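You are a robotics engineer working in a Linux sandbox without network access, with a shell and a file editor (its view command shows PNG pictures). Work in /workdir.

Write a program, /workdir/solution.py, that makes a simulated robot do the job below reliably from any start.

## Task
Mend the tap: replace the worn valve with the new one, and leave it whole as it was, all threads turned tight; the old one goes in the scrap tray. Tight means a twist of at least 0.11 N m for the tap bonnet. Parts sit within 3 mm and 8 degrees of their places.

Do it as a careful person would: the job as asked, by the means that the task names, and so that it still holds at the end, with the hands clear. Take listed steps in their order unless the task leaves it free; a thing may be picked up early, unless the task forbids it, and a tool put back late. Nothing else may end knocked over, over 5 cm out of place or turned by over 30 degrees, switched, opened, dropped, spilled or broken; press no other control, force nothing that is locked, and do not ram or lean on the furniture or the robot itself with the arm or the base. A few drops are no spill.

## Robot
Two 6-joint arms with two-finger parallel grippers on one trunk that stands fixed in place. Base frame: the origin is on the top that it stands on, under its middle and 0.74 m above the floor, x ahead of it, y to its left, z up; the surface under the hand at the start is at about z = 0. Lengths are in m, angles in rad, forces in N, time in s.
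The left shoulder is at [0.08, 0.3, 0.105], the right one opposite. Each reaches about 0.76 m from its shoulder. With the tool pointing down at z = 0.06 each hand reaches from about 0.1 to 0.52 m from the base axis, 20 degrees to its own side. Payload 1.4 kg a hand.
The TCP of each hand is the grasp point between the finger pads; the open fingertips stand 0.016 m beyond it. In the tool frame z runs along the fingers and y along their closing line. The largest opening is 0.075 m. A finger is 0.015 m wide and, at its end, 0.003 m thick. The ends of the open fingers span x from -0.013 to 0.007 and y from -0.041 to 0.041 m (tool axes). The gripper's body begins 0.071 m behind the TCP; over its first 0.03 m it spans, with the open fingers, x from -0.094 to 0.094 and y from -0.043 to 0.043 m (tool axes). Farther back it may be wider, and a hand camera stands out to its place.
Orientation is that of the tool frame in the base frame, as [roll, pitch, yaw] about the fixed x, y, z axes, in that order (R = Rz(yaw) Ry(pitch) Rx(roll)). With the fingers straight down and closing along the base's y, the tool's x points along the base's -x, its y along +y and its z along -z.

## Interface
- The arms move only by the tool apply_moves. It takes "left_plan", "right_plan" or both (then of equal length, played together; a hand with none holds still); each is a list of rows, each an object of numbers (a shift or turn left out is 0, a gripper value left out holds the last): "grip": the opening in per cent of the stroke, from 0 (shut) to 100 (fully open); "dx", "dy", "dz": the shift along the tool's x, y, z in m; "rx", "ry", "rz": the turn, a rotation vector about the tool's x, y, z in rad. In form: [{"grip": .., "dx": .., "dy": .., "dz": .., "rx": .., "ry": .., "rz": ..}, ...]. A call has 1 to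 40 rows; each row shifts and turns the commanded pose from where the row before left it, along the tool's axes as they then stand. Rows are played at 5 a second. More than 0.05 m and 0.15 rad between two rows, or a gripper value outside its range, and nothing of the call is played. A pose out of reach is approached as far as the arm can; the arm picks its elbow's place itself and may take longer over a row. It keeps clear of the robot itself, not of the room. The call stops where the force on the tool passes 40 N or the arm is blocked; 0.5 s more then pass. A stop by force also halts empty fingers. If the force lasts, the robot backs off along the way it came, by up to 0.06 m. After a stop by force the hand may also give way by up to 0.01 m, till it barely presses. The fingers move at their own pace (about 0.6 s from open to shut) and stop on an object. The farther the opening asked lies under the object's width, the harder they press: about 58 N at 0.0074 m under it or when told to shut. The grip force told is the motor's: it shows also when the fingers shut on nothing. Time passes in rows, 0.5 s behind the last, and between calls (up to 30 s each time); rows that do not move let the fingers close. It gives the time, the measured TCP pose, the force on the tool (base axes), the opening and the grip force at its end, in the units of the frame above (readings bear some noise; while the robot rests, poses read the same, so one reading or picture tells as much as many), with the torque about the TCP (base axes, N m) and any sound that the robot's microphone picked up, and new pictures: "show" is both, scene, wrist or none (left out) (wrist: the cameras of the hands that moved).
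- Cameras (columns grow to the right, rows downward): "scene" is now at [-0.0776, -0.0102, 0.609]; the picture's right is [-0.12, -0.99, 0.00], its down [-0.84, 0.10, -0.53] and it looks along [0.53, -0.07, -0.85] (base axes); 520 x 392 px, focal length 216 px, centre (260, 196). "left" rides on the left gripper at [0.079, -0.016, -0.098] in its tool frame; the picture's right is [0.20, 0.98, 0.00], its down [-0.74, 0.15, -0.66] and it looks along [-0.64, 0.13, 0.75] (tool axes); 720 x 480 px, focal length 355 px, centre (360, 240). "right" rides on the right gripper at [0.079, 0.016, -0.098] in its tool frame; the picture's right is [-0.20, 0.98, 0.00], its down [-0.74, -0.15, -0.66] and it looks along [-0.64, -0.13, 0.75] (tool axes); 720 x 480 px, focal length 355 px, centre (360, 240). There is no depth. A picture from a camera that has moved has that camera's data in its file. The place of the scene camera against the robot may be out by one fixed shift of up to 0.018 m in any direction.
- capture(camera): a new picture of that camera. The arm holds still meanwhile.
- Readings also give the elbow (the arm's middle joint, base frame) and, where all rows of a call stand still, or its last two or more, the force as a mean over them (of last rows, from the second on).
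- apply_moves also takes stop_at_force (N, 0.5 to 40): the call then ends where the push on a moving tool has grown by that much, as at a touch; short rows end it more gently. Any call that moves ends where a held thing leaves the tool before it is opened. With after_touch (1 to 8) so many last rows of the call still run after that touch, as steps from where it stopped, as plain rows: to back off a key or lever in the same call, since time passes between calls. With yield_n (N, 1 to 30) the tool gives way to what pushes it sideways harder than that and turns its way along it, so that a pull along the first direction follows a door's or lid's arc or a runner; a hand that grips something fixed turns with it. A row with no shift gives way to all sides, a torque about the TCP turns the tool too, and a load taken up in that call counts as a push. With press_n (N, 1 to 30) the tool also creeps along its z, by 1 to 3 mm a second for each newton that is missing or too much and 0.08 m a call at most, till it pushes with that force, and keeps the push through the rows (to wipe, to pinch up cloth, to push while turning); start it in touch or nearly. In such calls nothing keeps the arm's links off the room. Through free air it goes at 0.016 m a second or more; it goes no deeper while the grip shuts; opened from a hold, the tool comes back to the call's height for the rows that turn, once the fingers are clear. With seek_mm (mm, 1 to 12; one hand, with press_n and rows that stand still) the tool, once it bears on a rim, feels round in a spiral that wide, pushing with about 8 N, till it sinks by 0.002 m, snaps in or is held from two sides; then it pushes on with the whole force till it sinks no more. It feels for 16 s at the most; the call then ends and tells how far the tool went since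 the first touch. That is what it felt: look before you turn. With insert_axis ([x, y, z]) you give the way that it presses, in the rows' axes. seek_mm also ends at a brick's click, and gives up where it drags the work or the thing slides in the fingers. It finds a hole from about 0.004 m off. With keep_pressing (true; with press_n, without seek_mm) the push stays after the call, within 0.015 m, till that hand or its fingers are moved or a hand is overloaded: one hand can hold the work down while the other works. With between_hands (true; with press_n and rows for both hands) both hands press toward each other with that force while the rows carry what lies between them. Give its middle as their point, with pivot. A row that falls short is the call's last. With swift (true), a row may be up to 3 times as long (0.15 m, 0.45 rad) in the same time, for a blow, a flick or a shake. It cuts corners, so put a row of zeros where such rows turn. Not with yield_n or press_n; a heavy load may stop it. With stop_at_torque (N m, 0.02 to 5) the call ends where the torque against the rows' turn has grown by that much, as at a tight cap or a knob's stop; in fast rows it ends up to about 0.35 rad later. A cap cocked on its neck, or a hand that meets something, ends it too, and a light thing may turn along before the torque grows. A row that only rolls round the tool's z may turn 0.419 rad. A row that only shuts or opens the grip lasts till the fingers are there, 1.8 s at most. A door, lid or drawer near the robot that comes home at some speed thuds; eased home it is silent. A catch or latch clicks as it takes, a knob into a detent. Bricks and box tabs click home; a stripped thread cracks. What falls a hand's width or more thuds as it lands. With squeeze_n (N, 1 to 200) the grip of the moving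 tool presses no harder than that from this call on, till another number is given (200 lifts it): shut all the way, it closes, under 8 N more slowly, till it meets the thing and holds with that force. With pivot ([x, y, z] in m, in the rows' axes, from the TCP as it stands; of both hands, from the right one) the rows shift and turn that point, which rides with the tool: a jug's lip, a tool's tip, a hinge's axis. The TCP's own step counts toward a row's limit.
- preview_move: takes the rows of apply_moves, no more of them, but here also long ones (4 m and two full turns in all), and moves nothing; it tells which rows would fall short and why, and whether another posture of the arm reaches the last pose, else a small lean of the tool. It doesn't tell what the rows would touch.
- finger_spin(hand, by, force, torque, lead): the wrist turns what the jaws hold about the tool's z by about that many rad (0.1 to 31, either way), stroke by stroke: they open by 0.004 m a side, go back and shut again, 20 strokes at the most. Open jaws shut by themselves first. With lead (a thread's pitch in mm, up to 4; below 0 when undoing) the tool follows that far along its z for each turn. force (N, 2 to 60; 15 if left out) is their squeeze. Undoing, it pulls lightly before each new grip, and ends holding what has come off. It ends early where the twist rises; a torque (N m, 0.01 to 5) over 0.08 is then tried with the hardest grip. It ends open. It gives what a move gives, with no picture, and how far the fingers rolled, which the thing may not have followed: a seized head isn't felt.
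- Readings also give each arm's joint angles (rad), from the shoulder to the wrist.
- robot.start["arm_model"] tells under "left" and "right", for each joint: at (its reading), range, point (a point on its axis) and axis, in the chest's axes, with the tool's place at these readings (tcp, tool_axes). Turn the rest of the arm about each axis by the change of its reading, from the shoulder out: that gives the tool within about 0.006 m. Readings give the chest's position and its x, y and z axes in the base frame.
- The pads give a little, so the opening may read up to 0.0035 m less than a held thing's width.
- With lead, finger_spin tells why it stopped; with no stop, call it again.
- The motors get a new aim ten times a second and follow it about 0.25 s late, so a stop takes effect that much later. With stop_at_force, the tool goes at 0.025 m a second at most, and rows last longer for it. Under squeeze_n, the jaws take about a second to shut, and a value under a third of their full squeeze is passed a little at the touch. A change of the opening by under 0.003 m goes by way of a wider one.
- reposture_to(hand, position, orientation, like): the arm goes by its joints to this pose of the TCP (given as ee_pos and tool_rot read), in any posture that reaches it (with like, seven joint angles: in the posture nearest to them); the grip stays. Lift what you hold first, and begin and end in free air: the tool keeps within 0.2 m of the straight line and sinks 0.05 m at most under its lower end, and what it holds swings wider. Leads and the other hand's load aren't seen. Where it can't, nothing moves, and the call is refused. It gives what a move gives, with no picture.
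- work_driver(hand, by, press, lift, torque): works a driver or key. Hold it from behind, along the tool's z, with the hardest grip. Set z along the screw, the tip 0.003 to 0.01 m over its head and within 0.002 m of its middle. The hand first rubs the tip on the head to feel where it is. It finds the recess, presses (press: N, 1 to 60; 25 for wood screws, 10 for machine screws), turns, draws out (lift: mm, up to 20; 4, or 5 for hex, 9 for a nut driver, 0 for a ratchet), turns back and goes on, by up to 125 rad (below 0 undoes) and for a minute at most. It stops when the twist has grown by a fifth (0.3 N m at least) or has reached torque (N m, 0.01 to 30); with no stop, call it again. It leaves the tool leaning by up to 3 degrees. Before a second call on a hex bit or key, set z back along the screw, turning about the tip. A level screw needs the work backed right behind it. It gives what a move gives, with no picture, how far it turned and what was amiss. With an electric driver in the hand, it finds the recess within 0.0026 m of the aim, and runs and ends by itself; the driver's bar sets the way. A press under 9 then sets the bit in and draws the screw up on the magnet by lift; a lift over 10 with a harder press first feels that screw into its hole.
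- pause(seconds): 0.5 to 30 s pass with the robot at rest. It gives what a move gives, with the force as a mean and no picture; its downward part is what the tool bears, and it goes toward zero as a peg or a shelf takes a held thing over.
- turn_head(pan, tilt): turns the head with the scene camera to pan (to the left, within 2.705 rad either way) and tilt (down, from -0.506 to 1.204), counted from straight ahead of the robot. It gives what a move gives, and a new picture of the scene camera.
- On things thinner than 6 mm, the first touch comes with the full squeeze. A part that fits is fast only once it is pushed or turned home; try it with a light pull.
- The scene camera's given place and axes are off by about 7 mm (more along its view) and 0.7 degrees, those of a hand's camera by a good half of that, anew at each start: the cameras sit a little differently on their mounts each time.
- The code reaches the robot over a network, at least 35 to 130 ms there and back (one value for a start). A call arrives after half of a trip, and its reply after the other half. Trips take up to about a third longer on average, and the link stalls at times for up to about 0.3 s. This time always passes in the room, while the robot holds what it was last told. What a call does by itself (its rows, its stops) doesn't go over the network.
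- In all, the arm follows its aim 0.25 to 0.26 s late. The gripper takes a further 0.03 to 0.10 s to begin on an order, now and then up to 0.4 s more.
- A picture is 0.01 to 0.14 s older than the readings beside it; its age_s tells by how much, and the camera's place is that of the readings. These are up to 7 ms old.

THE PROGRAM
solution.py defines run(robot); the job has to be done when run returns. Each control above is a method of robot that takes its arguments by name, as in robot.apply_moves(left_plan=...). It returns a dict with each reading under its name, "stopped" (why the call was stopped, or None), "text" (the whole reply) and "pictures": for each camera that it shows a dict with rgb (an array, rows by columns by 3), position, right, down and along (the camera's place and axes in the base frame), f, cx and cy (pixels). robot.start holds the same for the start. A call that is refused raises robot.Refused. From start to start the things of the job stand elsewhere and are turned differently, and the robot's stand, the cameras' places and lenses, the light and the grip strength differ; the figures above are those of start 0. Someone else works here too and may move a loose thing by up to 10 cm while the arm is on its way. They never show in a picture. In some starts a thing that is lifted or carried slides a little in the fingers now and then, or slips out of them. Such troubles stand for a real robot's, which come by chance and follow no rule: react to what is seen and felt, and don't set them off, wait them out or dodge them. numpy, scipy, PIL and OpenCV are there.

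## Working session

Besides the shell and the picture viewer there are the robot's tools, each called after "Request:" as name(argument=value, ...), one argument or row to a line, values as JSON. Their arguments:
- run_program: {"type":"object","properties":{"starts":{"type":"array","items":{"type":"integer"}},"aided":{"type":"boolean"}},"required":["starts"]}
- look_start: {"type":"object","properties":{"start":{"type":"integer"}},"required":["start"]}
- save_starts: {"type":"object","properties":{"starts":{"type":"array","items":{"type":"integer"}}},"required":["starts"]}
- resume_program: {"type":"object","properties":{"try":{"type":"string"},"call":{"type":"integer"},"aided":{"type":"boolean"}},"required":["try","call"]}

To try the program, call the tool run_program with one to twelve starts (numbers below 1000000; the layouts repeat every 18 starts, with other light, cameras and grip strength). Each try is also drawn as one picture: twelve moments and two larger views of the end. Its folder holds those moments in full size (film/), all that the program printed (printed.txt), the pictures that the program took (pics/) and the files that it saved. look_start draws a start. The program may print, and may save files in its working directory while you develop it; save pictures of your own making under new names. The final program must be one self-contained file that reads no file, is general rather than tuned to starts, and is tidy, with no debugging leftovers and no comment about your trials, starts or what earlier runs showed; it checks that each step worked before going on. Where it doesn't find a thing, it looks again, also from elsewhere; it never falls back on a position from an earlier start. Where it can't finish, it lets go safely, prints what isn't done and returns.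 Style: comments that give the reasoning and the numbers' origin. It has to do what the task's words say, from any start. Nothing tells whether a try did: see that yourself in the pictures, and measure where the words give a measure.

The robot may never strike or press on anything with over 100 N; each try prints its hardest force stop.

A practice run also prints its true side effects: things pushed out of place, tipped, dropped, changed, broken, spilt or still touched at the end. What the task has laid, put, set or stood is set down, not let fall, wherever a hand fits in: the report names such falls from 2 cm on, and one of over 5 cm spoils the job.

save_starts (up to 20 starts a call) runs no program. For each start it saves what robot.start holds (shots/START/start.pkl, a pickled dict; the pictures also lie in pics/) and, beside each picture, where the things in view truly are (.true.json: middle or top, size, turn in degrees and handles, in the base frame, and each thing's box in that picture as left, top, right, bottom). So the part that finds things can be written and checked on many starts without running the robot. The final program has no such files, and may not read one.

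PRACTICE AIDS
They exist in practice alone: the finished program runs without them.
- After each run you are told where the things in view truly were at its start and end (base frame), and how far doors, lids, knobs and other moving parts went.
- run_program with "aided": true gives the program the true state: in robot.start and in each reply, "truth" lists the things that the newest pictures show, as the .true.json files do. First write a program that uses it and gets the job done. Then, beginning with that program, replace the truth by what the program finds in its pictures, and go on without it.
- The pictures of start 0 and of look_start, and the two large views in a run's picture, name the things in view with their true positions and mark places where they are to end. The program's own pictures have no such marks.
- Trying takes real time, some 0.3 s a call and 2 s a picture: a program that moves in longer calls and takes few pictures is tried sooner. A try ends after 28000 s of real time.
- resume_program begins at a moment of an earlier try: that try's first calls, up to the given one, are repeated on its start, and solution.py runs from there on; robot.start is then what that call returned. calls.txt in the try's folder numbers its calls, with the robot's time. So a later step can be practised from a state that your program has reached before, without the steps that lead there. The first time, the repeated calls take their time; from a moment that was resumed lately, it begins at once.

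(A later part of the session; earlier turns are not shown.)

```bash
cd /workdir; cat src/00_head.py src/10_arm.py src/20_shape.py src/25_models.py
```

```text
"""Mend the dispenser tap: swap its worn valve for the new one.

The right arm pulls the lever off, undoes the bonnet, lifts out the spring and
stands all three on the bench. The worn valve goes in the scrap tray. Then the
new valve, the spring, the bonnet and the lever go on, in that order.

The parts fit to about 1 mm, but the arm's readings are out by up to 15 mm and
6 degrees. So edge models of the tap, the parts and the fingers are fitted to
the hand's pictures, and a Kalman filter learns the arm's errors from them.
Every step is checked; after a trouble the part is found and the step redone.

Lengths are in m and angles in rad, unless told otherwise. Poses are 4 x 4
matrices. A part's frame is at the middle of its foot, with z along its axis.
"""
from contextlib import suppress
from functools import cached_property

import cv2
import numpy as np
from scipy.ndimage import gaussian_filter1d
from scipy.spatial import ConvexHull

MM = 1e-3
UP = np.array([0.0, 0.0, 1.0])


class Trouble(Exception):
    """A step did not work; the text says which."""


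# ---------------------------------------------------------------- poses

def rot(v):
    """The rotation matrix of a rotation vector."""
    return cv2.Rodrigues(np.asarray(v, float))[0]


def rotvec(R):
    """The rotation vector of a matrix that turns by less than half a turn."""
    w = np.array([R[2, 1] - R[1, 2], R[0, 2] - R[2, 0], R[1, 0] - R[0, 1]]) / 2
    size = np.linalg.norm(w)
    return w * np.arctan2(size, (np.trace(R) - 1) / 2) / max(size, 1e-12)


def pose(p=(0, 0, 0), R=np.eye(3)):
    T = np.eye(4)
    T[:3, :3], T[:3, 3] = R, p
    return T


def upright(p, yaw=0.0):
    return pose(p, rot(UP * yaw))


def inv(T):
    return pose(-T[:3, 3] @ T[:3, :3], T[:3, :3].T)


def carried(T, points):
    """Points of T's frame, in the outer frame."""
    return np.asarray(points) @ T[:3, :3].T + T[:3, 3]


def nudged(T, d):
    """T shifted by d[:3] and turned about its own origin by d[3:]."""
    return pose(T[:3, 3] + d[:3], rot(d[3:]) @ T[:3, :3])


def gap(A, B):
    """The nudge that takes A to B."""
    return np.r_[B[:3, 3] - A[:3, 3], rotvec(B[:3, :3] @ A[:3, :3].T)]


def alike(A, B):
    """Are two poses within 10 mm and 0.5 rad of each other?"""
    cosine = (np.trace(A[:3, :3].T @ B[:3, :3]) - 1) / 2
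    return np.linalg.norm((A - B)[:3, 3]) < 10 * MM and cosine > np.cos(0.5)


def raised(T, height):
    return pose(T[:3, 3] + UP * height, T[:3, :3])


def wrap(angle):
    return (angle + np.pi) % (2 * np.pi) - np.pi


def tool_at(p, yaw, pitch=0.0):
    """Fingers down, the camera behind them as seen along yaw; pitch swings them forward."""
    return pose(p, rot(UP * yaw) @ rot([0, -pitch, 0]) @ np.diag([-1.0, 1.0, -1.0]))


def heading(T):
    """Which way a thing's x points."""
    return np.arctan2(T[1, 0], T[0, 0])


def lying(T):
    return T[2, 2] < 0.7


def askew(in_hand):
    """The angle between a part's axis and the fingers."""
    return np.arccos(np.clip(-in_hand[2, 2], -1, 1))


def yaw_of(tool):
    """The yaw that tool_at would take; told by the closing line, so pitch does not matter."""
    return np.arctan2(-tool[0, 1], tool[1, 1])


def damped(J, miss, damping):
    """The least-squares step that makes up a miss."""
    return np.linalg.solve(J.T @ J + damping * np.eye(J.shape[1]), J.T @ miss)


def grid(*axes):
    """Every combination of values, one to a row."""
    return np.stack(np.meshgrid(*axes, indexing="ij"), -1).reshape(-1, len(axes))


def spread(sideways, height, tilt, yaw=0.001):
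    """The covariance of a pose from its errors in mm and rad."""
    return np.diag(np.r_[np.array([sideways, sideways, height]) * MM, tilt, tilt, yaw] ** 2)


def frame_of(picture):
    """A camera's pose as told; the told axes are rounded, so they are squared up."""
    u, _, v = np.linalg.svd(np.array([picture[k] for k in ("right", "down", "along")]).T)
    return pose(picture["position"], u @ v)


# ---------------------------------------------------------------- the arm

JOINTS = [0, 1, 3, 4, 5, 6]  # the third of the seven readings is a dummy
# Friction keeps each joint about this far behind its aim (rad). The first
# figure includes that joint's gear play, which its motor does not read.
LAG = np.array([8.0, 8.0, 8.0, 6.0, 5.0, 3.0]) * 1e-3
PLAY = 2.5e-3
STROKE = 75 * MM
# What the pictures have to teach, as slices of one vector: the joints' zero
# errors, the arm's shift on the bench, the camera's seat, the tap's place.
ZEROS, SHIFT, SEAT, TAP = slice(0, 6), slice(6, 9), slice(9, 15), slice(15, 17)


class Arm:
    """The right arm. Poses going in and out are true ones, over a bench at z = 0."""

    def __init__(self, robot):
        self.robot = robot
        start = robot.start
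        model, chest = start["arm_model"]["right"], np.array(start["chest position"])
        self.home = np.array(model["at"])[JOINTS]
        self.limits = np.array(model["range"])[JOINTS]
        self.points = np.array(model["point"])[JOINTS] + chest
        self.axes = np.array(model["axis"])[JOINTS]
        self.axes /= np.linalg.norm(self.axes, axis=1)[:, None]
        u, _, v = np.linalg.svd(np.array(model["tool_axes"]).T)
        self.tcp = pose(np.array(model["tcp"]) + chest, u @ v)
        self.q = np.array(start["right_joint angles"])[JOINTS]
        self.heard = ""
        self.read(start)
        self.aim = self.q.copy()
        self.mount = inv(self.fk(self.q)[0]) @ frame_of(start["pictures"]["right"])
        self.forget()

    def forget(self):
        """Go back to what is known before any picture."""
        # The brief gives 2 to 6 degrees but only some millimetres at the
        # fingertips, so the shift is expected to cancel most of the zero errors.
        errors = np.r_[[0.04] * 6, [0.007] * 3, [0.004] * 3, [0.007] * 3, [0.02] * 2]
        mix = np.eye(17)
        mix[SHIFT, ZEROS] = -self.fk(self.ik(tool_at([0.25, -0.2, 0.1], 0.5), self.home))[1][:3]
        self.state, self.cov = np.zeros(17), mix @ np.diag(errors ** 2) @ mix.T

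    def fk(self, q):
        """The tool's pose and Jacobian in the maker's model."""
        R, t = np.eye(3), np.zeros(3)
        points, axes = np.empty((6, 3)), np.empty((6, 3))
        for i in range(6):
            points[i], axes[i] = R @ self.points[i] + t, R @ self.axes[i]
            R = R @ rot(self.axes[i] * (q[i] - self.home[i]))
            t = points[i] - R @ self.points[i]
        T = pose(t, R) @ self.tcp
        return T, np.vstack([np.cross(axes, T[:3, 3] - points).T, axes.T])

    def ik(self, T, q, stop=np.inf):
        """Newton's steps from q. Where the wrist would bend beyond stop, the tool leans instead."""
        for _ in range(40):
            now, J = self.fk(q)
            miss = gap(now, T)
            step = damped(J, miss, 1e-6)
            if q[3] + step[3] > stop:
                miss -= J[:, 3] * (stop - q[3])
                J[:3, 3] = 0
                step = damped(J, miss, 1e-6)
                step[3] = stop - q[3]
            size = np.abs(step).max()
            q = q + step * 0.4 / max(size, 0.4)
            if size < 1e-5:
                break
        return q

    def read(self, reply):
        """Joints are worked out from the pose reading, which has more digits than theirs."""
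        roll, pitch, yaw = reply["right_tool_rot"]
        R = rot([0, 0, yaw]) @ rot([0, pitch, 0]) @ rot([roll, 0, 0])
        q = self.ik(pose(reply["right_ee_pos"], R), np.array(reply["right_joint angles"])[JOINTS])
        q[0] = np.clip(self.q[0], q[0] - PLAY, q[0] + PLAY)
        self.reply, self.q, self.width = reply, q, reply["right_width"]
        self.heard += str(reply.get("heard", ""))

    def tool(self, state=None):
        state = self.state if state is None else state
        return pose(state[SHIFT]) @ self.fk(self.q + state[ZEROS])[0]

    def seat(self, state=None):
        """The camera's pose in the tool's frame."""
        return nudged(self.mount, (self.state if state is None else state)[SEAT])

    def bearing(self, p):
        """The direction of a point from the arm's foot."""
        return np.arctan2(p[1] - self.points[0, 1], p[0] - self.points[0, 0])

    def solve(self, T, q=None, lean=False):
        """The joints for a true pose. High up, the wrist cannot point straight down: lean allows for that."""
        if q is None:
            bearing = self.bearing(T[:3, 3])
            q = np.array([bearing, 0.2, 1.8, 1.1, 1.57, wrap(bearing - yaw_of(T))])
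        zeros = self.state[ZEROS]
        stop = self.limits[3, 1] + zeros[3] - 0.025 if lean else np.inf
        return self.ik(pose(-self.state[SHIFT]) @ T, q + zeros, stop) - zeros

    def room(self, q):
        """How far the nearest joint is from its stop."""
        return min((q - self.limits[:, 0]).min(), (self.limits[:, 1] - q).min())

    def rows(self, aims):
        """Rows from the present aim through these joint aims."""
        rows, before = [], self.fk(self.aim)[0]
        for q in aims:
            after = self.fk(q)[0]
            step = inv(before) @ after
            rows.append(dict(zip(("dx", "dy", "dz", "rx", "ry", "rz"),
                                 np.r_[step[:3, 3], rotvec(step[:3, :3])].tolist())))
            before = after
        return rows

    def split(self, before, after):
        """Joint aims up to after, close enough for a row each (0.05 m, 0.15 rad)."""
        d = gap(self.fk(before)[0], self.fk(after)[0])
        if np.linalg.norm(d[:3]) < 0.048 and np.linalg.norm(d[3:]) < 0.147:
            return [after]
        return self.split(before, (before + after) / 2) + self.split((before + after) / 2, after)

    def play(self, aims, opening=None, **options):
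        """Run through joint aims, 40 rows to a call."""
        path = [q for before, after in zip([self.aim] + aims, aims) for q in self.split(before, after)]
        for first in range(0, len(path), 40):
            aims = path[first:first + 40]
            rows = self.rows(aims)
            if opening is not None:
                rows[0]["grip"] = min(100.0, 100 * opening / STROKE)
            try:
                self.read(self.robot.apply_moves(right_plan=rows, **options))
            except self.robot.Refused as refusal:
                raise Trouble(f"a move was refused: {refusal}") from refusal
            self.aim = aims[-1]
            if self.reply["stopped"] or "out of reach" in self.reply["text"]:
                self.aim = self.q.copy()
                raise Trouble(f"a move ended early: {self.reply['stopped'] or 'out of reach'}")

    def follow(self, poses, opening=None, free=True, **options):
        """One row per pose; each joint's aim leads by its lag on the side it moves to."""
        q, lead, aims = self.q, self.aim - self.q, []
        for T in poses:
            after = self.solve(T, q, lean=True)
            step = after - q
            lead = np.clip(lead + np.sign(step) * np.maximum(np.abs(step) - 0.001, 0) * 4, -LAG, LAG)
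            aims.append(np.clip(after + lead, self.limits[:, 0] + 0.005, self.limits[:, 1] - 0.005))
            q = after
        self.play(aims, opening, **options)
        if free:
            # The robot's own aim cannot be read and drifts from this one. In
            # free air the lead has to be the expected one, which sets it right.
            self.aim = self.aim - np.clip((self.aim - self.q - lead) / 2, -0.004, 0.004)

    def move(self, T, pace=20 * MM, **options):
        """Go straight to T, at so much a row."""
        now = self.tool()
        d = gap(now, T)
        n = int(max(np.linalg.norm(d[:3]) / pace, np.linalg.norm(d[3:]) / 0.12)) + 1
        self.follow([nudged(now, d * k / n) for k in range(1, n + 1)], **options)

    def trim(self, T, within=0.8 * MM, tip=(0, 0, 0)):
        """Bring a point of the tool to where it is in pose T, to within so much sideways.

        The joints stick and slip in jumps of 3 to 7 mrad, up to 1.5 mm each.
        So only three are used, the shoulder for the height and two of the
        wrist for the rest, and each is urged on a little until it has gone.
        """
        used = [1, 3, 4]
        for _ in range(14):
            tool, J = self.tool(), self.fk(self.q + self.state[ZEROS])[1]
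            J = (J[:3] + np.cross(J[3:].T, tool[:3, :3] @ tip).T)[:, used]
            miss = carried(T, tip) - carried(tool, tip)
            need = damped(J, miss, 4e-4)
            urged = np.abs(need) * np.linalg.norm(J, axis=0) > [1.2 * MM, within, within]
            if not urged.any():
                return
            way, size = np.sign(need), np.minimum(np.abs(need), 0.008)
            lead = (self.aim - self.q)[used]
            more = way * np.minimum(np.maximum(way * lead + np.maximum(size, 0.0025), 0.003 + size), 0.03)
            aim = self.aim.copy()
            aim[used] = self.q[used] + np.where(urged, more, lead)
            self.play([np.clip(aim, *self.limits.T)])

    def dip(self, depth):
        """Sink by the shoulder alone. At the tap's height that goes straight down, without sideways jumps."""
        turn = -depth / self.fk(self.q)[1][2, 1]
        aims = [self.aim.copy() for _ in range(3)]
        for k, aim in enumerate(aims):
            aim[1] = self.q[1] + np.sign(turn) * LAG[1] + turn * (k + 1) / 3
        self.play(aims)

    def relax(self, opening=None, **options):
        """Aim at where the arm is, so that it stays there when the fingers move."""
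        self.play([self.q.copy()] * (1 if opening is None else 3), opening, **options)

    def grip(self, opening, **options):
        self.play([self.aim, self.aim], opening, **options)

    def learn(self, G, d, prior, after):
        """Kalman update from a fit that moved G @ state by d and narrowed prior to after."""
        K = self.cov @ G.T @ np.linalg.inv(prior)
        self.state = self.state + K @ d
        self.cov = self.cov - K @ (prior - after) @ K.T


# ---------------------------------------------------------------- shapes and their edges

def circle(r, z, n):
    a = np.linspace(0, 2 * np.pi, n, endpoint=False)
    return (np.c_[r * np.cos(a), r * np.sin(a), np.full(n, z)],
            np.c_[-np.sin(a), np.cos(a), np.zeros(n)])


class Shape:
    """Sample points on a rigid thing's edges, and the convex pieces that hide them.

    Sizes go in as millimetres. They were measured once, by fitting these
    same edges to pictures from many sides.
    """

    def __init__(self):
        self.points, self.tangents = np.empty((0, 3)), np.empty((0, 3))
        self.double = np.empty(0, bool)
        self.outlines, self.solids, self.corners = [], [], []

    def edge(self, points, tangents, double=False):
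        """double: a chamfer or wire, which shows as a thin line rather than as a step."""
        self.points = np.vstack([self.points, points * MM])
        self.tangents = np.vstack([self.tangents, tangents])
        self.double = np.r_[self.double, np.full(len(points), double)]

    def line(self, a, b, n, double=False):
        a, b = np.array(a, float), np.array(b, float)
        along = (np.arange(n)[:, None] + 0.5) / n
        self.edge(a + (b - a) * along, np.tile((b - a) / np.linalg.norm(b - a), (n, 1)), double)

    def ring(self, r, z, n, frame=np.eye(4), double=False):
        points, tangents = circle(r, z, n)
        self.edge(carried(frame, points), tangents @ frame[:3, :3].T, double)

    def solid(self, corners):
        corners = np.array(corners, float) * MM
        planes = ConvexHull(corners).equations
        self.solids.append(planes[np.unique(planes.round(5), axis=0, return_index=True)[1]])
        self.corners.append(corners)

    def box(self, xs, ys, zs):
        self.solid([[x, y, z] for x in xs for y in ys for z in zs])

    def rod(self, r, z0, z1, n=0, frame=np.eye(4), top=None):
        """A cylinder, or a cone with that top radius; n samples on each flank."""
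        self.solid(carried(frame, np.vstack([circle(r, z0, 20)[0], circle(top or r, z1, 20)[0]])))
        if n:
            self.outlines.append((r, z0 + (z1 - z0) * (np.arange(n) + 0.5) / n, frame))

    def add(self, other, height):
        """Take in another shape, standing at a height (m) on this one's axis."""
        self.edge((other.points + UP * height) / MM, other.tangents, other.double)
        self.outlines += [(r, z + height / MM, frame) for r, z, frame in other.outlines]
        for corners in other.corners:
            self.solid((corners + UP * height) / MM)

    def hides(self, points, eye):
        """Which points lie behind a solid, by over 0.3 mm, as seen from the eye."""
        hidden = np.zeros(len(points), bool)
        for planes in self.solids:
            height = points @ planes[:, :3].T + planes[:, 3] + 0.3 * MM
            slope = (eye - points) @ planes[:, :3].T
            cut = -height / np.where(slope == 0, 1e-12, slope)
            hidden |= np.where(slope < 0, cut, 0).max(1) < np.where(slope >= 0, cut, 1).min(1)
        return hidden

    def distance(self, points):
        """A lower bound on how far the nearest of the points is from the solids."""
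        return min((points @ planes[:, :3].T + planes[:, 3]).max(1).min() for planes in self.solids)

    def seen(self, eye):
        """The edges in sight of an eye, all in the thing's own frame."""
        points, tangents, double = [self.points], [self.tangents], [self.double]
        for r, heights, frame in self.outlines:
            x, y, _ = carried(inv(frame), eye / MM)
            for a in np.arctan2(y, x) + np.array([-1, 1]) * np.arccos(min(r / np.hypot(x, y), 1)):
                flank = np.array([r * np.cos(a), r * np.sin(a), 0]) + np.outer(heights, UP)
                points.append(carried(frame, flank) * MM)
                tangents.append(np.tile(frame[:3, 2], (len(heights), 1)))
                double.append(np.zeros(len(heights), bool))
        points, tangents, double = np.vstack(points), np.vstack(tangents), np.concatenate(double)
        keep = ~self.hides(points, eye)
        return points[keep], tangents[keep], double[keep]


RIM = 95.5 * MM  # the top of the tap's open neck
PATCH = np.array([-12, 0, 126]) * MM  # the middle of the lever's blue top, in the tap's frame


def finger_shape(width):
    """Both fingers at an opening, in the tool's frame. Corners: x, thickness, z."""
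    corners = np.array([[3.6, 0.3, 16.9], [5.1, 2.6, 16.3], [5.3, 7.4, -11.4], [5.0, 25.7, -54.9],
                        [-8.1, -0.5, 13.8], [-49.5, 2.0, -32.8],
                        [5.3, 0.7, -11.4], [5.0, 2.5, -54.9], [-30.5, 1.0, -11.4],
                        [-24.0, 7.4, -11.4], [-6.5, 2.6, 13.8], [-49.5, 18.0, -44.0]])
    shape = Shape()
    for side in (-1, 1):
        c = (corners + [0, width / MM / 2, 0]) * [1, side, 1]
        for a, b, n in ((0, 1, 2), (1, 2, 10), (2, 3, 16), (0, 4, 4), (4, 5, 16)):
            inset = (c[b] - c[a]) * (0.3 if n == 2 else 0.1)
            shape.line(c[a] + inset, c[b] - inset, n)
        shape.solid(c[[0, 1, 2, 4, 6, 8, 9, 10]])
        shape.solid(c[[2, 3, 5, 6, 7, 8, 9, 11]])
    return shape


def stand_shape(bare):
    """The tap's body on its bracket, about the point of the bench under its axis."""
    shape = Shape()
    x0, x1, y = -12.3, 58.9, 44.7
    plate = [(x0, -y, 3), (x0, y, 3), (x1, y, 3), (x1, -y, 3)]
    for a, b in zip(plate, plate[1:] + plate[:1]):
        shape.line(a, b, 24, double=True)
    for x in (-3.7, 33.4):
        for y in (-36, 36):
            shape.ring(3.6, 4.8, 10, pose([x, y, 0]))
    front, back, y, top = 44.0, 47.0, 34.5, 87.8
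    shape.box((front, back), (-y, y), (0, top))
    for x in (front, back):
        shape.line((x, -y, top), (x, y, top), 24, double=True)
    for side in (-y, y):
        shape.line((front, side, 6), (front, side, top), 16, double=True)
    inlet = pose([0, 0, 68.3], np.array([[0, 0, 1.0], [1, 0, 0], [0, 1, 0]]))
    shape.rod(8.9, 16, 39.3, 8, inlet)
    shape.rod(16.8, 39.3, front, frame=inlet)
    shape.rod(15.5, back, back + 8, frame=inlet)
    shape.ring(16.8, 39.3, 30, inlet)
    shape.ring(16.8, front - 0.5, 30, inlet)
    shape.rod(15.9, 65, 84, 6)
    shape.ring(15.9, 65, 40)
    shape.rod(6.7, 37, 65)
    shape.ring(6.7, 37, 16)
    if bare:
        shape.rod(13.2, 84, RIM / MM)
        shape.ring(11.2, RIM / MM, 40)
    return shape


def valve_shape():
    shape = Shape()
    shape.rod(10.5, 1.5, 15, 6)
    shape.rod(10.4, 1.5, 0, top=9.2)
    shape.rod(4.45, 15, 45, 10)
    for r, z, n in ((10.5, 1.5, 32), (10.5, 15, 32), (4.45, 15, 12), (4.45, 45, 16), (3.0, 47, 10)):
        shape.ring(r, z, n)
    return shape


def spring_shape():
    shape = Shape()
    shape.rod(6.35, 0.8, 21.0, 8)
    shape.ring(6.35, 0.5, 24)
    shape.ring(6.35, 21.3, 24)
    return shape


def bonnet_shape():
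    shape = Shape()
    shape.rod(17.9, 0, 21.4, 8)
    shape.rod(17.7, 21.4, 26, top=11)
    shape.rod(10.75, 26, 40.6, 5)
    for r, z, n in ((18.0, 0, 40), (18.4, 21.3, 40), (10.75, 40.6, 30), (9.8, 41.8, 30)):
        shape.ring(r, z, n)
    return shape


def lever_shape():
    """The hub, with the blade toward -x."""
    shape = Shape()
    shape.rod(14.3, 0, 15.4, 6)
    shape.ring(14.3, 0, 40)
    shape.ring(14.3, 15.4, 40)
    blade = [(-13, 7.2), (-36, 10.2), (-40.5, 7)]
    shape.solid([[x, side * y, z] for x, y in blade for side in (-1, 1) for z in (11.1, 16.4)])
    for z in (11.1, 16.4):
        shape.line((-40.5, -5, z), (-40.5, 5, z), 4)
        for side in (-1, 1):
            shape.line((-15, side * 7.55, z), (-35, side * 10.1, z), 8)
    return shape


def tray_shape():
    shape = Shape()
    for side in (-1, 1):
        shape.box((side * 39.5, side * 42.5), (-55, 55), (0, 25))
        shape.box((-42.5, 42.5), (side * 52, side * 55), (0, 25))
    return shape


def leaflet_shape():
    """An A3 sheet that leans back from its foot, made wider since its ends are not looked for."""
    shape = Shape()
    shape.solid([[x, y, z] for x, z in ((0, 0), (130, 265), (200, 0)) for y in (-400, 400)])
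    return shape


def hand_points(opening):
    """Points all over the fingers, the gripper's under side and the camera (tool's frame)."""
    half, points = opening / MM / 2, []
    for z in np.linspace(-45, 16, 8):
        back = np.interp(z, [-45, -33, 14], [-60, -50, -8])
        thick = np.interp(z, [-55, -11, 16], [26, 7.5, 2.6])
        points.append(grid(np.linspace(back, 5, 5), [-half - thick, -half, half, half + thick], [z]))
    xs = np.linspace(-94, 10, 9)
    points.append(grid(xs, np.linspace(-1, 1, 9) * (half + 26), [-45]))
    points.append(grid(xs, [-46, 46], [-62, -80, -100]))
    points.append(grid(np.linspace(68, 96, 3), np.linspace(2, 30, 3), [-87]))
    return np.vstack(points) * MM
```

```bash
cd /workdir; cat src/30_view.py src/40_eyes.py
```

```text
# ---------------------------------------------------------------- pictures

# Scratches and soft shadows stay under this slope of log brightness per pixel; outlines exceed it.
PLAIN = 0.045


class View:
    """One picture, its camera's pose, and the known things that may hide others."""

    def __init__(self, picture, camera):
        self.rgb = np.asarray(picture["rgb"])[..., :3].astype(np.float32)
        self.f, self.camera = picture["f"], camera
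        self.centre = np.array([picture["cx"], picture["cy"]]) - 0.5  # pixel centres count from 0
        # Logarithms make an edge's strength independent of light and colour cast.
        self.log = np.log(cv2.GaussianBlur(self.rgb, (0, 0), 0.6) + 20)
        self.light, self.tint = self.log.mean(2), self.log[..., 0] - self.log[..., 2]
        self.screens = {}

    def project(self, points):
        local = carried(inv(self.camera), points)
        return self.f * local[..., :2] / np.maximum(local[..., 2:], 1e-3) + self.centre

    def rays(self, pixels):
        flat = (np.asarray(pixels, float) - self.centre) / self.f
        return np.concatenate([flat, np.ones_like(flat[..., :1])], -1) @ self.camera[:3, :3].T

    def on_level(self, pixels, z):
        """Where the rays through pixels come down to a height."""
        rays, eye = self.rays(pixels), self.camera[:3, 3]
        return eye + rays * (z - eye[2]) / np.minimum(rays[..., 2:], -1e-3)

    def within(self, pixels, margin=4):
        size = np.array(self.rgb.shape[1::-1])
        return ((pixels > margin) & (pixels < size - margin)).all(-1)

    def sample(self, image, points, outside=0.0):
        """An image of this picture's size, read where points show in it."""
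        pixels = self.project(points)
        inside = self.within(pixels, 1)
        columns, rows = np.round(pixels * inside[:, None]).astype(int).T
        return np.where(inside, image[rows, columns], outside)

    def gradients(self):
        return [cv2.Sobel(self.log, cv2.CV_32F, *axis) / 8 for axis in ((1, 0), (0, 1))]

    @cached_property
    def slope(self):
        gx, gy = self.gradients()
        return np.sqrt((gx * gx + gy * gy).mean(2))

    def edges(self, shape, T):
        """A shape's edges in sight: points, pixels, normals in the picture, double or not."""
        eye = self.camera[:3, 3]
        points, tangents, double = shape.seen(carried(inv(T), eye))
        points, tangents = carried(T, points), tangents @ T[:3, :3].T
        pixels = self.project(points)
        along = self.project(points + 1e-4 * tangents) - pixels
        along /= np.linalg.norm(along, axis=1)[:, None] + 1e-12
        keep = self.within(pixels)
        # A screen's own edge would be taken for the shape's within about 1 mm of it.
        sideways = np.cross(tangents, points - eye)
        sideways *= MM / (np.linalg.norm(sideways, axis=1)[:, None] + 1e-12)
        for screen, place in self.screens.values():
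            for side in (-1, 1) if screen is not shape else ():
                local = carried(inv(place), (points + side * sideways)[keep])
                keep[keep] = ~screen.hides(local, carried(inv(place), eye))
        return points[keep], pixels[keep], np.c_[-along[:, 1], along[:, 0]][keep], double[keep]

    def profiles(self, pixels, normals, reach):
        """The picture across each edge point, in half pixels, averaged over 5 px along it."""
        across = np.arange(-reach - 0.5, reach + 0.6, 0.5)
        along = np.arange(-2, 3)[:, None] * normals[:, None, None, ::-1] * [1, -1]
        spots = pixels[:, None, None] + across[:, None, None] * normals[:, None, None] + along
        spots = spots.reshape(len(pixels), -1, 2).astype(np.float32)
        values = cv2.remap(self.log, spots, None, cv2.INTER_LINEAR, borderMode=cv2.BORDER_REPLICATE)
        return across[1:-1], values.reshape(len(pixels), -1, 5, 3).mean(2)

    def nearest_steps(self, pixels, normals, double, blur):
        """For each edge point the offset of the likeliest step, and a weight for its clearness."""
        across, values = self.profiles(pixels, normals, int(2.5 * blur + 2))
        step = np.sqrt(((values[:, 2:] - values[:, :-2]) ** 2).mean(2))
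        step[double] = np.sqrt(gaussian_filter1d(step[double] ** 2, 2.0, axis=1))
        inner = step[:, 1:-1]
        peak = (inner >= step[:, :-2]) & (inner > step[:, 2:])
        merit = peak * inner / (inner + 0.05) * np.exp(-0.5 * (across[1:-1] / blur) ** 2)
        i, k = np.arange(len(step)), merit.argmax(1) + 1
        a, b, c = step[i, k - 1], step[i, k], step[i, k + 1]
        offset = across[k] + np.clip(0.25 * (a - c) / np.minimum(a - 2 * b + c, -1e-9), -0.25, 0.25)
        return offset, (merit.max(1) > 0) * b ** 2 / (b ** 2 + 0.03 ** 2)

    def fit(self, shape, T, prior, first=None, blurs=(3.0, 2.0, 1.2, 0.8, 0.8)):
        """Nudge a shape from T until its edges lie on the picture's.

        Gives the nudge of T, its covariance, and the share of edge points
        that found a clear step within 0.8 px.
        """
        d = np.zeros(6) if first is None else first
        cov, share, stiffness = prior, 0.0, np.linalg.inv(prior)
        for blur in blurs:
            now = nudged(T, d)
            points, pixels, normals, double = self.edges(shape, now)
            if len(points) < 12:
                return d, prior, 0.0
            offset, clear = self.nearest_steps(pixels, normals, double, blur)
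            J = np.array([((self.project(carried(nudged(now, e) @ inv(now), points)) - pixels)
                           * normals).sum(1) for e in 1e-5 * np.eye(6)]).T / 1e-5
            change = np.zeros(6)
            for _ in range(4):
                miss = offset - J @ change
                weight = clear / (1 + (2 * miss / blur) ** 2) / blur ** 2
                cov = np.linalg.inv(J.T @ (weight[:, None] * J) + stiffness)
                change = cov @ (J.T @ (weight * offset) - stiffness @ d)
            d = gap(T, nudged(now, change))
            share = (clear * (np.abs(offset - J @ change) < 0.8)).mean()
        return d, cov, share

    @cached_property
    def edge_maps(self):
        """For eight directions, how much each pixel looks like an edge with that normal."""
        gx, gy = self.gradients()
        xx, xy, yy = (gx * gx).mean(2), (gx * gy).mean(2), (gy * gy).mean(2)
        maps = []
        for a in np.arange(8) * np.pi / 8:
            c, s = np.float32(np.cos(a)), np.float32(np.sin(a))
            across = np.sqrt(np.maximum(c * c * xx + 2 * c * s * xy + s * s * yy, 0))
            along = np.sqrt(np.maximum(xx + yy - across ** 2, 0))
            maps.append(cv2.GaussianBlur((across / (across + along + 0.02)) ** 2, (0, 0), 1.0))
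        return maps

    @staticmethod
    def kinds(normals):
        """Which of the eight edge maps goes with each normal."""
        return np.round(np.arctan2(normals[:, 1], normals[:, 0]) * 8 / np.pi).astype(int) % 8

    def slide(self, shape, T, reach):
        """The mean edge likeness for each shift of the shape's picture, up to reach px."""
        _, pixels, normals, _ = self.edges(shape, T)
        size = 2 * reach + 1
        score = np.zeros((size, size), np.float32)
        for (x, y), kind in zip(pixels, self.kinds(normals)):
            score += cv2.getRectSubPix(self.edge_maps[kind], (size, size), (x, y))
        return score / max(len(pixels), 12)

    def search(self, shape, T, nudges, reach):
        """The best of these nudges, each also slid across the picture: a start for fit."""
        best = (-1.0, None)
        for d in nudges:
            now = nudged(T, d)
            score = self.slide(shape, now, reach)
            if score.max() > best[0]:
                y, x = np.array(np.unravel_index(score.argmax(), score.shape)) - reach
                swung = self.camera @ pose(R=rot([-y / self.f, x / self.f, 0])) @ inv(self.camera)
                best = (score.max(), gap(T, swung @ now))
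        return best[1]

    def painted(self, things, margin):
        """A mask of (shape, pose) pairs, grown by so many pixels."""
        mask = np.zeros(self.rgb.shape[:2], np.uint8)
        for shape, place in things:
            for corners in shape.corners:
                corners = carried(place, corners)
                if carried(inv(self.camera), corners)[:, 2].min() > 0.01:
                    outline = cv2.convexHull(self.project(corners).round().astype(np.int32))
                    cv2.fillConvexPoly(mask, outline, 1)
        return self.grown(mask, margin)

    @staticmethod
    def grown(mask, margin):
        return cv2.dilate(mask.astype(np.uint8), np.ones((2 * margin + 1,) * 2, np.uint8)) > 0

    def covered(self, margin, but=None):
        """A mask of the known things, but for one shape."""
        return self.painted([screen for screen in self.screens.values() if screen[0] is not but], margin)

    def in_sight(self, shape, T):
        """The share of a shape's edges that neither the screens nor the picture's border hide."""
        facing = shape.seen(carried(inv(T), self.camera[:3, 3]))[0]
        return len(self.edges(shape, T)[0]) / max(len(facing), 1)

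    def front(self, T, r, z0, z1):
        """Points on the near side of a cylinder about a pose's z (mm)."""
        x, y, _ = carried(inv(T), self.camera[:3, 3])
        a, z = grid(np.arctan2(y, x) + np.array([-0.25, 0, 0.25]), np.arange(z0, z1)).T
        return carried(T, np.c_[r * np.cos(a), r * np.sin(a), z] * MM)

    def plain(self, mask):
        """The share of a mask that shows bare bench: smooth, and lighter than the black robot."""
        return ((self.slope < PLAIN) & (self.rgb.max(2) > 45))[mask].mean() if mask.any() else 0.0

    def outlined(self, mask, rim):
        """The share of a mask's rim pixels that have an edge of their direction within 1 px."""
        soft = cv2.GaussianBlur(mask.astype(np.float32), (0, 0), 1.5)
        normals = np.stack([cv2.Sobel(soft, cv2.CV_32F, *axis)[rim] for axis in ((1, 0), (0, 1))], 1)
        found = np.array([self.grown(edges > 0.12, 1)[rim] for edges in self.edge_maps])
        return found[self.kinds(normals), np.arange(len(normals))].mean()

    def stands_out(self, shape, T, coloured):
        """Is a whole thing there, rather than a bit of something else?

        It has bare bench round it, an unbroken outline and one colour. And it is not
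        black: in log brightness brown is up to 0.7 under the bench, black 1 or more.
        """
        free, inside = ~self.covered(4, shape), self.painted([(shape, T)], 0)
        band = self.grown(inside, 10) & ~self.grown(inside, 4) & free
        rim = inside & self.grown(~inside, 1) & free
        core = ~self.grown(~inside, 2) & ~self.painted([self.screens["fingers"]], 2)
        return (rim.any() and core.any() and self.plain(band) > 0.75
                and self.outlined(inside, rim) > 0.88 and coloured[core].mean() > 0.85
                and np.median(self.light[band]) - np.median(self.light[core]) < 0.85)

    def usual(self, image, points, but):
        """The median of an image over those points that no other screen hides."""
        keep = self.within(self.project(points))
        for screen, place in self.screens.values():
            if screen is not but:
                keep &= ~screen.hides(carried(inv(place), points), carried(inv(place), self.camera[:3, 3]))
        return np.median(self.sample(image, points[keep])) if keep.any() else np.nan

    @staticmethod
    def blobs(mask, least):
        """The pixels of each patch of a mask, the largest first."""
        _, labels, stats, _ = cv2.connectedComponentsWithStats(mask.astype(np.uint8))
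        order = [k for k in 1 + np.argsort(-stats[1:, 4]) if stats[k, 4] >= least]
        return [np.argwhere(labels == k)[:, ::-1] for k in order]

    # Colours are told by differences of log red, green and blue, which shade hardly changes.

    def blue(self):
        r, g, b = np.moveaxis(self.log, 2, 0)
        return (b - r > 0.4) & (b - g > 0.15)

    def brown(self):
        r, g, b = np.moveaxis(self.log, 2, 0)
        return (r - b > 0.4) & (g - b > 0.45 * (r - b))

    def red(self):
        r, g, b = np.moveaxis(self.log, 2, 0)
        return (r - g > 0.45) & (r - b > 0.45) & (g - b < 0.25)


# ---------------------------------------------------------------- knowing where things are

CLEAR = 0.4  # a part counts as seen where this share of its edge points finds a step
SURE = 0.6   # a find this good ends a search; chance edges reach a little over CLEAR
STRIPES = 0.055  # the slope across the spring's coils is 0.07 or more
# Ranges of log(red / blue). White and steel stay under 0.1; brown is over 0.3 even in the hand's shadow.
GREY, BROWN, BLUE = (-0.3, 0.3), (0.22, 3), (-3, -0.35)


class Thing:
    """Something loose on the bench."""

    def __init__(self, name, shape):
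        self.name, self.shape = name, shape
        self.place = None  # its pose, while it is known to be on the bench
        self.last = None   # where it was when it went missing


class Part(Thing):
    """A part of the tap. Lengths go in as mm.

    seat: its foot's height in the whole tap.
    entry: the height at which its foot, coming down, first meets what it fits.
    slack: how far off the axis it still goes in.
    width: across the pads.
    hold: how far over its foot the pads take it; the fingertips then stay
        2 mm or more off the bench and the tap's rim.
    rise: how far over its seat it can come to rest.
    """

    def __init__(self, name, shape, seat, entry, slack, width, hold,
                 rise=0, tint=GREY, coiled=False, bladed=False):
        super().__init__(name, shape)
        self.seat, self.entry, self.slack = seat * MM, entry * MM, slack * MM
        self.width, self.hold, self.rise = width * MM, hold * MM, rise * MM
        self.tint, self.coiled, self.bladed = tint, coiled, bladed
        # 8 mm to spare on each side, and at least enough for the camera to see between the fingers.
        self.opening = max(self.width + 16 * MM, 36 * MM)
        self.corners = np.vstack(shape.corners)
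        self.middle = UP * self.corners[:, 2].max() / 2
        self.level = self.seat  # its foot's height, while it is on the tap
        self.heading = 0.0      # how far it is turned there
        self.cov = None         # of its place
        self.gripped = None     # its pose in the tool's frame when the fingers shut
        self.in_hand = None     # the same as last seen

    def rests(self, fallen):
        """The ways it can be turned on the bench, 15 degrees apart."""
        turns = [rot(UP * yaw) for yaw in np.radians(range(0, 360, 15))]
        if fallen:
            return [R @ rot([0, np.pi / 2, 0]) for R in turns]
        return turns if self.bladed else turns[:1]

    def resting(self, spot, R):
        """Its pose when, turned by R, it touches a level surface with its middle over a spot."""
        return pose(spot - R @ self.middle * [1, 1, 0] - UP * (self.corners @ R[2]).min(), R)

    def coloured(self, tint):
        return (self.tint[0] < tint) & (tint < self.tint[1])

    def looks_right(self, view, T):
        """Does the picture have the part's colour there, and the spring's stripes?"""
        points = carried(T, np.vstack([(c + c.mean(0)) / 2 for c in self.shape.corners]))
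        if self.coiled:
            points = view.front(T, 6, 3, 20)
            if view.usual(view.slope, points, self.shape) < STRIPES:
                return False
        return self.coloured(view.usual(view.tint, points, self.shape))


class Eyes:
    """The hand's camera, kept true by the fingers and the tap that it sees."""

    def __init__(self, arm, bench, stack, loose, tray):
        self.arm, self.bench, self.tray = arm, bench, tray
        self.stack, self.parts, self.held = stack, stack + loose, None
        self.untouched = len(stack)  # so many parts still sit as they were found
        self.facing = 0.0  # the tap's heading; its lever's blade points the opposite way
        self.shapes = {}

    def on_bench(self):
        return [thing for thing in self.parts + [self.tray] if thing.place is not None]

    def unstack(self, part):
        self.stack.remove(part)
        self.untouched = min(self.untouched, len(self.stack))

    def tap(self, state=None):
        return upright([*(self.arm.state if state is None else state)[TAP], 0], self.facing)

    def tap_shape(self, parts):
        """The tap with these parts on it. The bonnet hides the two below it."""
        key = tuple(part.name for part in parts)
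        if key not in self.shapes:
            covered = "bonnet" in key
            self.shapes[key] = shape = stand_shape(bare=not covered)
            for part in parts[2 if covered else 0:]:
                shape.add(part.shape, part.seat)
        return self.shapes[key]

    def snap(self):
        picture = self.arm.robot.capture(camera="right")["pictures"]["right"]
        return self.aimed(View(picture, None))

    def aimed(self, view):
        """Set a view's camera and screens from what is known now."""
        arm = self.arm
        view.camera = arm.tool() @ arm.seat()
        view.screens = {thing.name: (thing.shape, thing.place) for thing in self.on_bench()}
        view.screens["fingers"] = (finger_shape(arm.width), arm.tool())
        view.screens["tap"] = (self.tap_shape(self.stack[:self.untouched]), self.tap())
        for part in self.stack[self.untouched:]:
            view.screens[part.name] = (part.shape, self.tap() @ upright(UP * part.level, part.heading))
        if self.held:
            view.screens[self.held.name] = (self.held.shape, arm.tool() @ self.held.in_hand)
        return view

    def calibrate(self, view, shape, place, noise, nudges=None, reach=0):
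        """Fit a shape whose pose is place(state); learn from it if the fit is a clear one."""
        arm = self.arm
        T, G = place(arm.state), []
        for e in 1e-5 * np.eye(17):
            state = arm.state + e
            seen_as = view.camera @ inv(arm.tool(state) @ arm.seat(state)) @ place(state)
            G.append(gap(T, seen_as) / 1e-5)
        G = np.array(G).T
        prior = G @ arm.cov @ G.T + noise
        first = None if nudges is None else view.search(shape, T, nudges, reach)
        d, after, share = view.fit(shape, T, prior, first)
        # A wrong fit finds steps under a third of its points at most. 30 lies
        # beyond the 99.99 % point of chi-square with six degrees of freedom.
        good = share > 0.4 and d @ np.linalg.solve(prior, d) < 30
        if good:
            arm.learn(G, d, prior, after)
            self.aimed(view)
        return good

    def see_fingers(self, view, search=False):
        """Learn the camera's seat from the fingers. At first it may be 9 mm out, hence the search."""
        steps = np.arange(-9, 10, 3) * MM
        nudges = [np.r_[d, 0, 0, 0] for d in grid(steps, steps, steps)] if search else None
        shape = view.screens["fingers"][0]
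        view.screens = {}
        good = self.calibrate(view, shape, self.arm.tool, spread(0.15, 0.15, 0.001), nudges, 3)
        self.aimed(view)
        return good

    def find_tap(self, view):
        """Take each blue patch for the lever, and try the tap at its rough place and heading."""
        lever = self.stack[-1]
        for blob in view.blobs(view.blue(), 600):
            patch = view.on_level(blob, PATCH[2]).mean(0)
            view.screens = {}
            offset = pose(UP * lever.seat - PATCH)
            places = [upright(patch, yaw) @ offset for yaw in np.arange(-3.1, 3.2, 0.05)]
            place = max(places, key=lambda T: view.slide(lever.shape, T, 12).max())
            # Up to 10 degrees may be the arm's own error. Booking it there keeps
            # the hand's idea of the bench in line with the head's.
            self.facing = heading(place) * (abs(heading(place)) > np.radians(10))
            self.arm.state[TAP] = place[:2, 3]
            if self.see_tap(self.aimed(view), reach=30):
                return True
        return False

    def see_tap(self, view, reach=0):
        """Learn from the tap in a picture. With reach (px), it is first searched for."""
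        shape, nudges = view.screens["tap"][0], None
        if reach:
            turns, top = np.radians([-4, -2, 0, 2, 4]), pose(UP * 0.12)
            nudges = [gap(self.tap(), nudged(self.tap() @ top, np.r_[0, 0, d]) @ inv(top))
                      for d in grid(np.array([-8, 0, 8]) * MM, turns, turns, turns[::2])]
        elif len(view.edges(shape, self.tap())[0]) < 100:
            return False
        # What the arm's model leaves unexplained from one picture to the next.
        return self.calibrate(view, shape, self.tap, spread(0.35, 0.35, 0.002, 0.002), nudges, reach)

    def look(self):
        """A new picture, used on the tap and the held part. The arm's error drifts a little with posture."""
        view = self.snap()
        self.arm.cov[SHIFT, SHIFT] += np.eye(3) * (0.15 * MM) ** 2
        self.see_tap(view)
        if self.held:
            self.see_held(view)
        return view

    @staticmethod
    def match(view, part, T, prior, reach=0, nudges=np.zeros((1, 6))):
        """Fit a part near T. Gives its pose, covariance and share; the share is 0 for a wrong look."""
        first = view.search(part.shape, T, nudges, reach) if reach else np.zeros(6)
        if part.bladed:
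            # The lever's round hub fits at any heading, so its blade gets a search of its own.
            first = view.search(part.shape, T, first + grid(*[[0]] * 5, np.arange(-0.4, 0.41, 0.04)), 3)
            prior = prior + spread(0, 0, 0, 0.2)
        # A part's size in the picture tells little of its distance: blur and
        # the spring's coils change it. So the fit is free along the line of sight.
        ray = np.r_[carried(T, part.middle) - view.camera[:3, 3], 0, 0, 0]
        loose = prior + np.outer(ray, ray) * (0.04 if part.coiled else 0.01) ** 2
        d, after, share = view.fit(part.shape, T, loose, first)
        share *= part.looks_right(view, nudged(T, d))
        K = prior @ np.linalg.inv(loose)
        return nudged(T, K @ d), prior - K @ (loose - after) @ K.T, share

    def see(self, view, part, reach=0):
        """Is a loose part where it is thought to be? If so, its place gets more exact."""
        T, cov, share = self.match(view, part, part.place, part.cov + spread(0.4, 0.15, 0.003), reach)
        if share > CLEAR:
            part.place, part.cov = T, cov
        return share > CLEAR

    def see_held(self, view):
        """Measure the held part in the fingers. It can slide along the pads and turn between them."""
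        part, tool = self.held, self.arm.tool()
        T, (x, y, z) = tool @ part.gripped, tool[:3, :3].T
        ways = np.array([np.r_[x, 0, 0, 0], np.r_[z, 0, 0, 0], np.r_[np.cross(y, (T - tool)[:3, 3]), y]])
        play = spread(0.3, 0.3, 0.01, 0.2)
        snug, slid = (ways.T @ np.diag(np.square(sizes)) @ ways + play
                      for sizes in ([1.5 * MM, MM, 0.03], [2 * MM, 5 * MM, 0.15]))
        seen, _, share = self.match(view, part, T, snug, 6)
        d = gap(T, seen)
        if share > CLEAR and d @ np.linalg.solve(snug, d) < 16:
            part.in_hand = inv(tool) @ seen
            return True
        nudges = grid([0], np.arange(-4, 13, 4) * MM, np.arange(-0.3, 0.31, 0.1)) @ ways
        seen, _, share = self.match(view, part, T, slid, 12, nudges)
        if share > CLEAR:
            part.in_hand = part.gripped = inv(tool) @ seen
        return share > CLEAR

    def see_on_tap(self, view, part):
        """Does a part stand on the tap's axis? If so, it goes on the stack as it is seen."""
        T = raised(self.tap(), part.seat)
        if part.coiled:
            # Little of the spring's outline shows over the rim. But it is darker than
            # the white neck by 0.6 or more in log brightness, a white stem by under 0.25.
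            coils, neck = view.front(T, 6, 11, 21), view.front(self.tap(), 13.2, 85, 94)
            dark = np.median(view.sample(view.light, neck)) - np.median(view.sample(view.light, coils))
            seen = dark > 0.43 and np.median(view.sample(view.tint, coils)) < GREY[1]
        else:
            fits = [self.match(view, part, raised(T, rise), spread(0.4, 4, 0.005, 0.1))
                    for rise in np.arange(0, part.rise + MM, 2 * MM)]
            T, _, share = max(fits, key=lambda fit: fit[2])
            seen = share > CLEAR
        if seen:
            part.level = np.clip(T[2, 3], part.seat, part.seat + part.rise)
            part.heading = wrap(heading(T) - self.facing) * part.bladed
            self.stack.append(part)
        return seen

    def find(self, view, thing, least=SURE, fallen=False):
        """Look all over a picture for the tray or a loose part; gives the share of a find, else 0."""
        if thing is self.tray:
            return float(self.find_tray(view))
        part, guesses = thing, []
        view.screens.pop(part.name, None)
        if part.tint is BROWN and self.find_in_tray(view, part):
            return 1.0
        for spot in self.busy_spots(view, part):
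            for R in part.rests(fallen):
                T = part.resting(spot * [1, 1, 0], R)
                middle, score = carried(T, part.middle), view.slide(part.shape, T, 24)
                shift = np.array(np.unravel_index(score.argmax(), score.shape))[::-1] - 24
                moved = view.on_level(view.project(middle) + shift, middle[2])
                guesses.append((score.max(), pose(moved - middle) @ T))
        guesses.sort(key=lambda guess: -guess[0])
        guesses = [T for _, T in guesses[:40] if view.in_sight(part.shape, T) > 0.7]
        fits = [self.match(view, part, T, spread(4, 1.2, 0.01 + 0.12 * fallen, 0.15)) for T in guesses[:10]]
        for T, cov, share in sorted(fits, key=lambda fit: -fit[2]):
            if share > least and view.stands_out(part.shape, T, part.coloured(view.tint)):
                part.place, part.cov = T, cov + spread(2, 0.5, 0.01)
                return share
        return 0.0

    def busy_spots(self, view, part):
        """Points of the bench, 40 px apart, near which something unknown of the part's colour shows."""
        strange = (view.slope > 0.02) & part.coloured(view.tint) & ~view.covered(5)
        busy = cv2.boxFilter(strange.astype(np.float32), -1, (41, 41), normalize=False)
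        anchors = grid(np.arange(20, busy.shape[1], 40), np.arange(20, busy.shape[0], 40))
        spots = view.on_level(anchors[busy[anchors[:, 1], anchors[:, 0]] > 30], part.middle[2])
        near = np.linalg.norm(spots - view.camera[:3, 3], axis=1) < 0.42
        return spots[near & self.bench.on_top(spots)]

    def find_tray(self, view):
        """The tray's place from a red patch of its size that the picture's border does not cut."""
        for blob in view.blobs(view.red(), 200):
            outline = view.on_level(cv2.convexHull(blob)[:, 0], 12 * MM)[:, :2] / MM
            middle, (a, b), angle = cv2.minAreaRect(outline.astype(np.float32))
            if view.within(blob, 1).all() and 70 < min(a, b) < 115 and 95 < max(a, b) < 145:
                self.tray.place = upright([*np.array(middle) * MM, 0], np.radians(angle + 90 * (a > b)))
                return True
        return False

    def find_in_tray(self, view, part):
        """In the tray the worn valve may lie anyhow and half hidden, so its colour has to do."""
        for blob in view.blobs(view.brown() & ~view.covered(3, self.tray.shape), 250):
            spot = view.on_level(blob, 14 * MM).mean(0)
            if self.in_tray(spot):
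                part.place = upright([*spot[:2], 4 * MM])
                return True
        return False

    def in_tray(self, point):
        """Is a point between the tray's walls, and no higher than the middle of a part standing there?"""
        place = self.tray.place
        return place is not None and (np.abs(carried(inv(place), point)) < np.array([37, 49, 35]) * MM).all()

    def see_tray(self, view, unseen=False):
        """Is the tray's floor red where it is thought to be? unseen: the answer if too little is in sight."""
        floor = carried(self.tray.place, grid(np.arange(-24, 25, 8), np.arange(-32, 33, 8), [4]) * MM)
        in_sight = view.sample(view.covered(3, self.tray.shape), floor, 1) == 0
        return view.sample(view.red(), floor[in_sight]).mean() > 0.85 if in_sight.sum() > 8 else unseen

    @staticmethod
    def see_room(view, spot):
        """Is the bench bare within 25 mm of a spot, as far as it is in sight?"""
        disc = Shape()
        disc.rod(25, 0, 1)
        return view.plain(view.painted([(disc, pose(spot))], 0) & ~view.covered(5)) > 0.95
```

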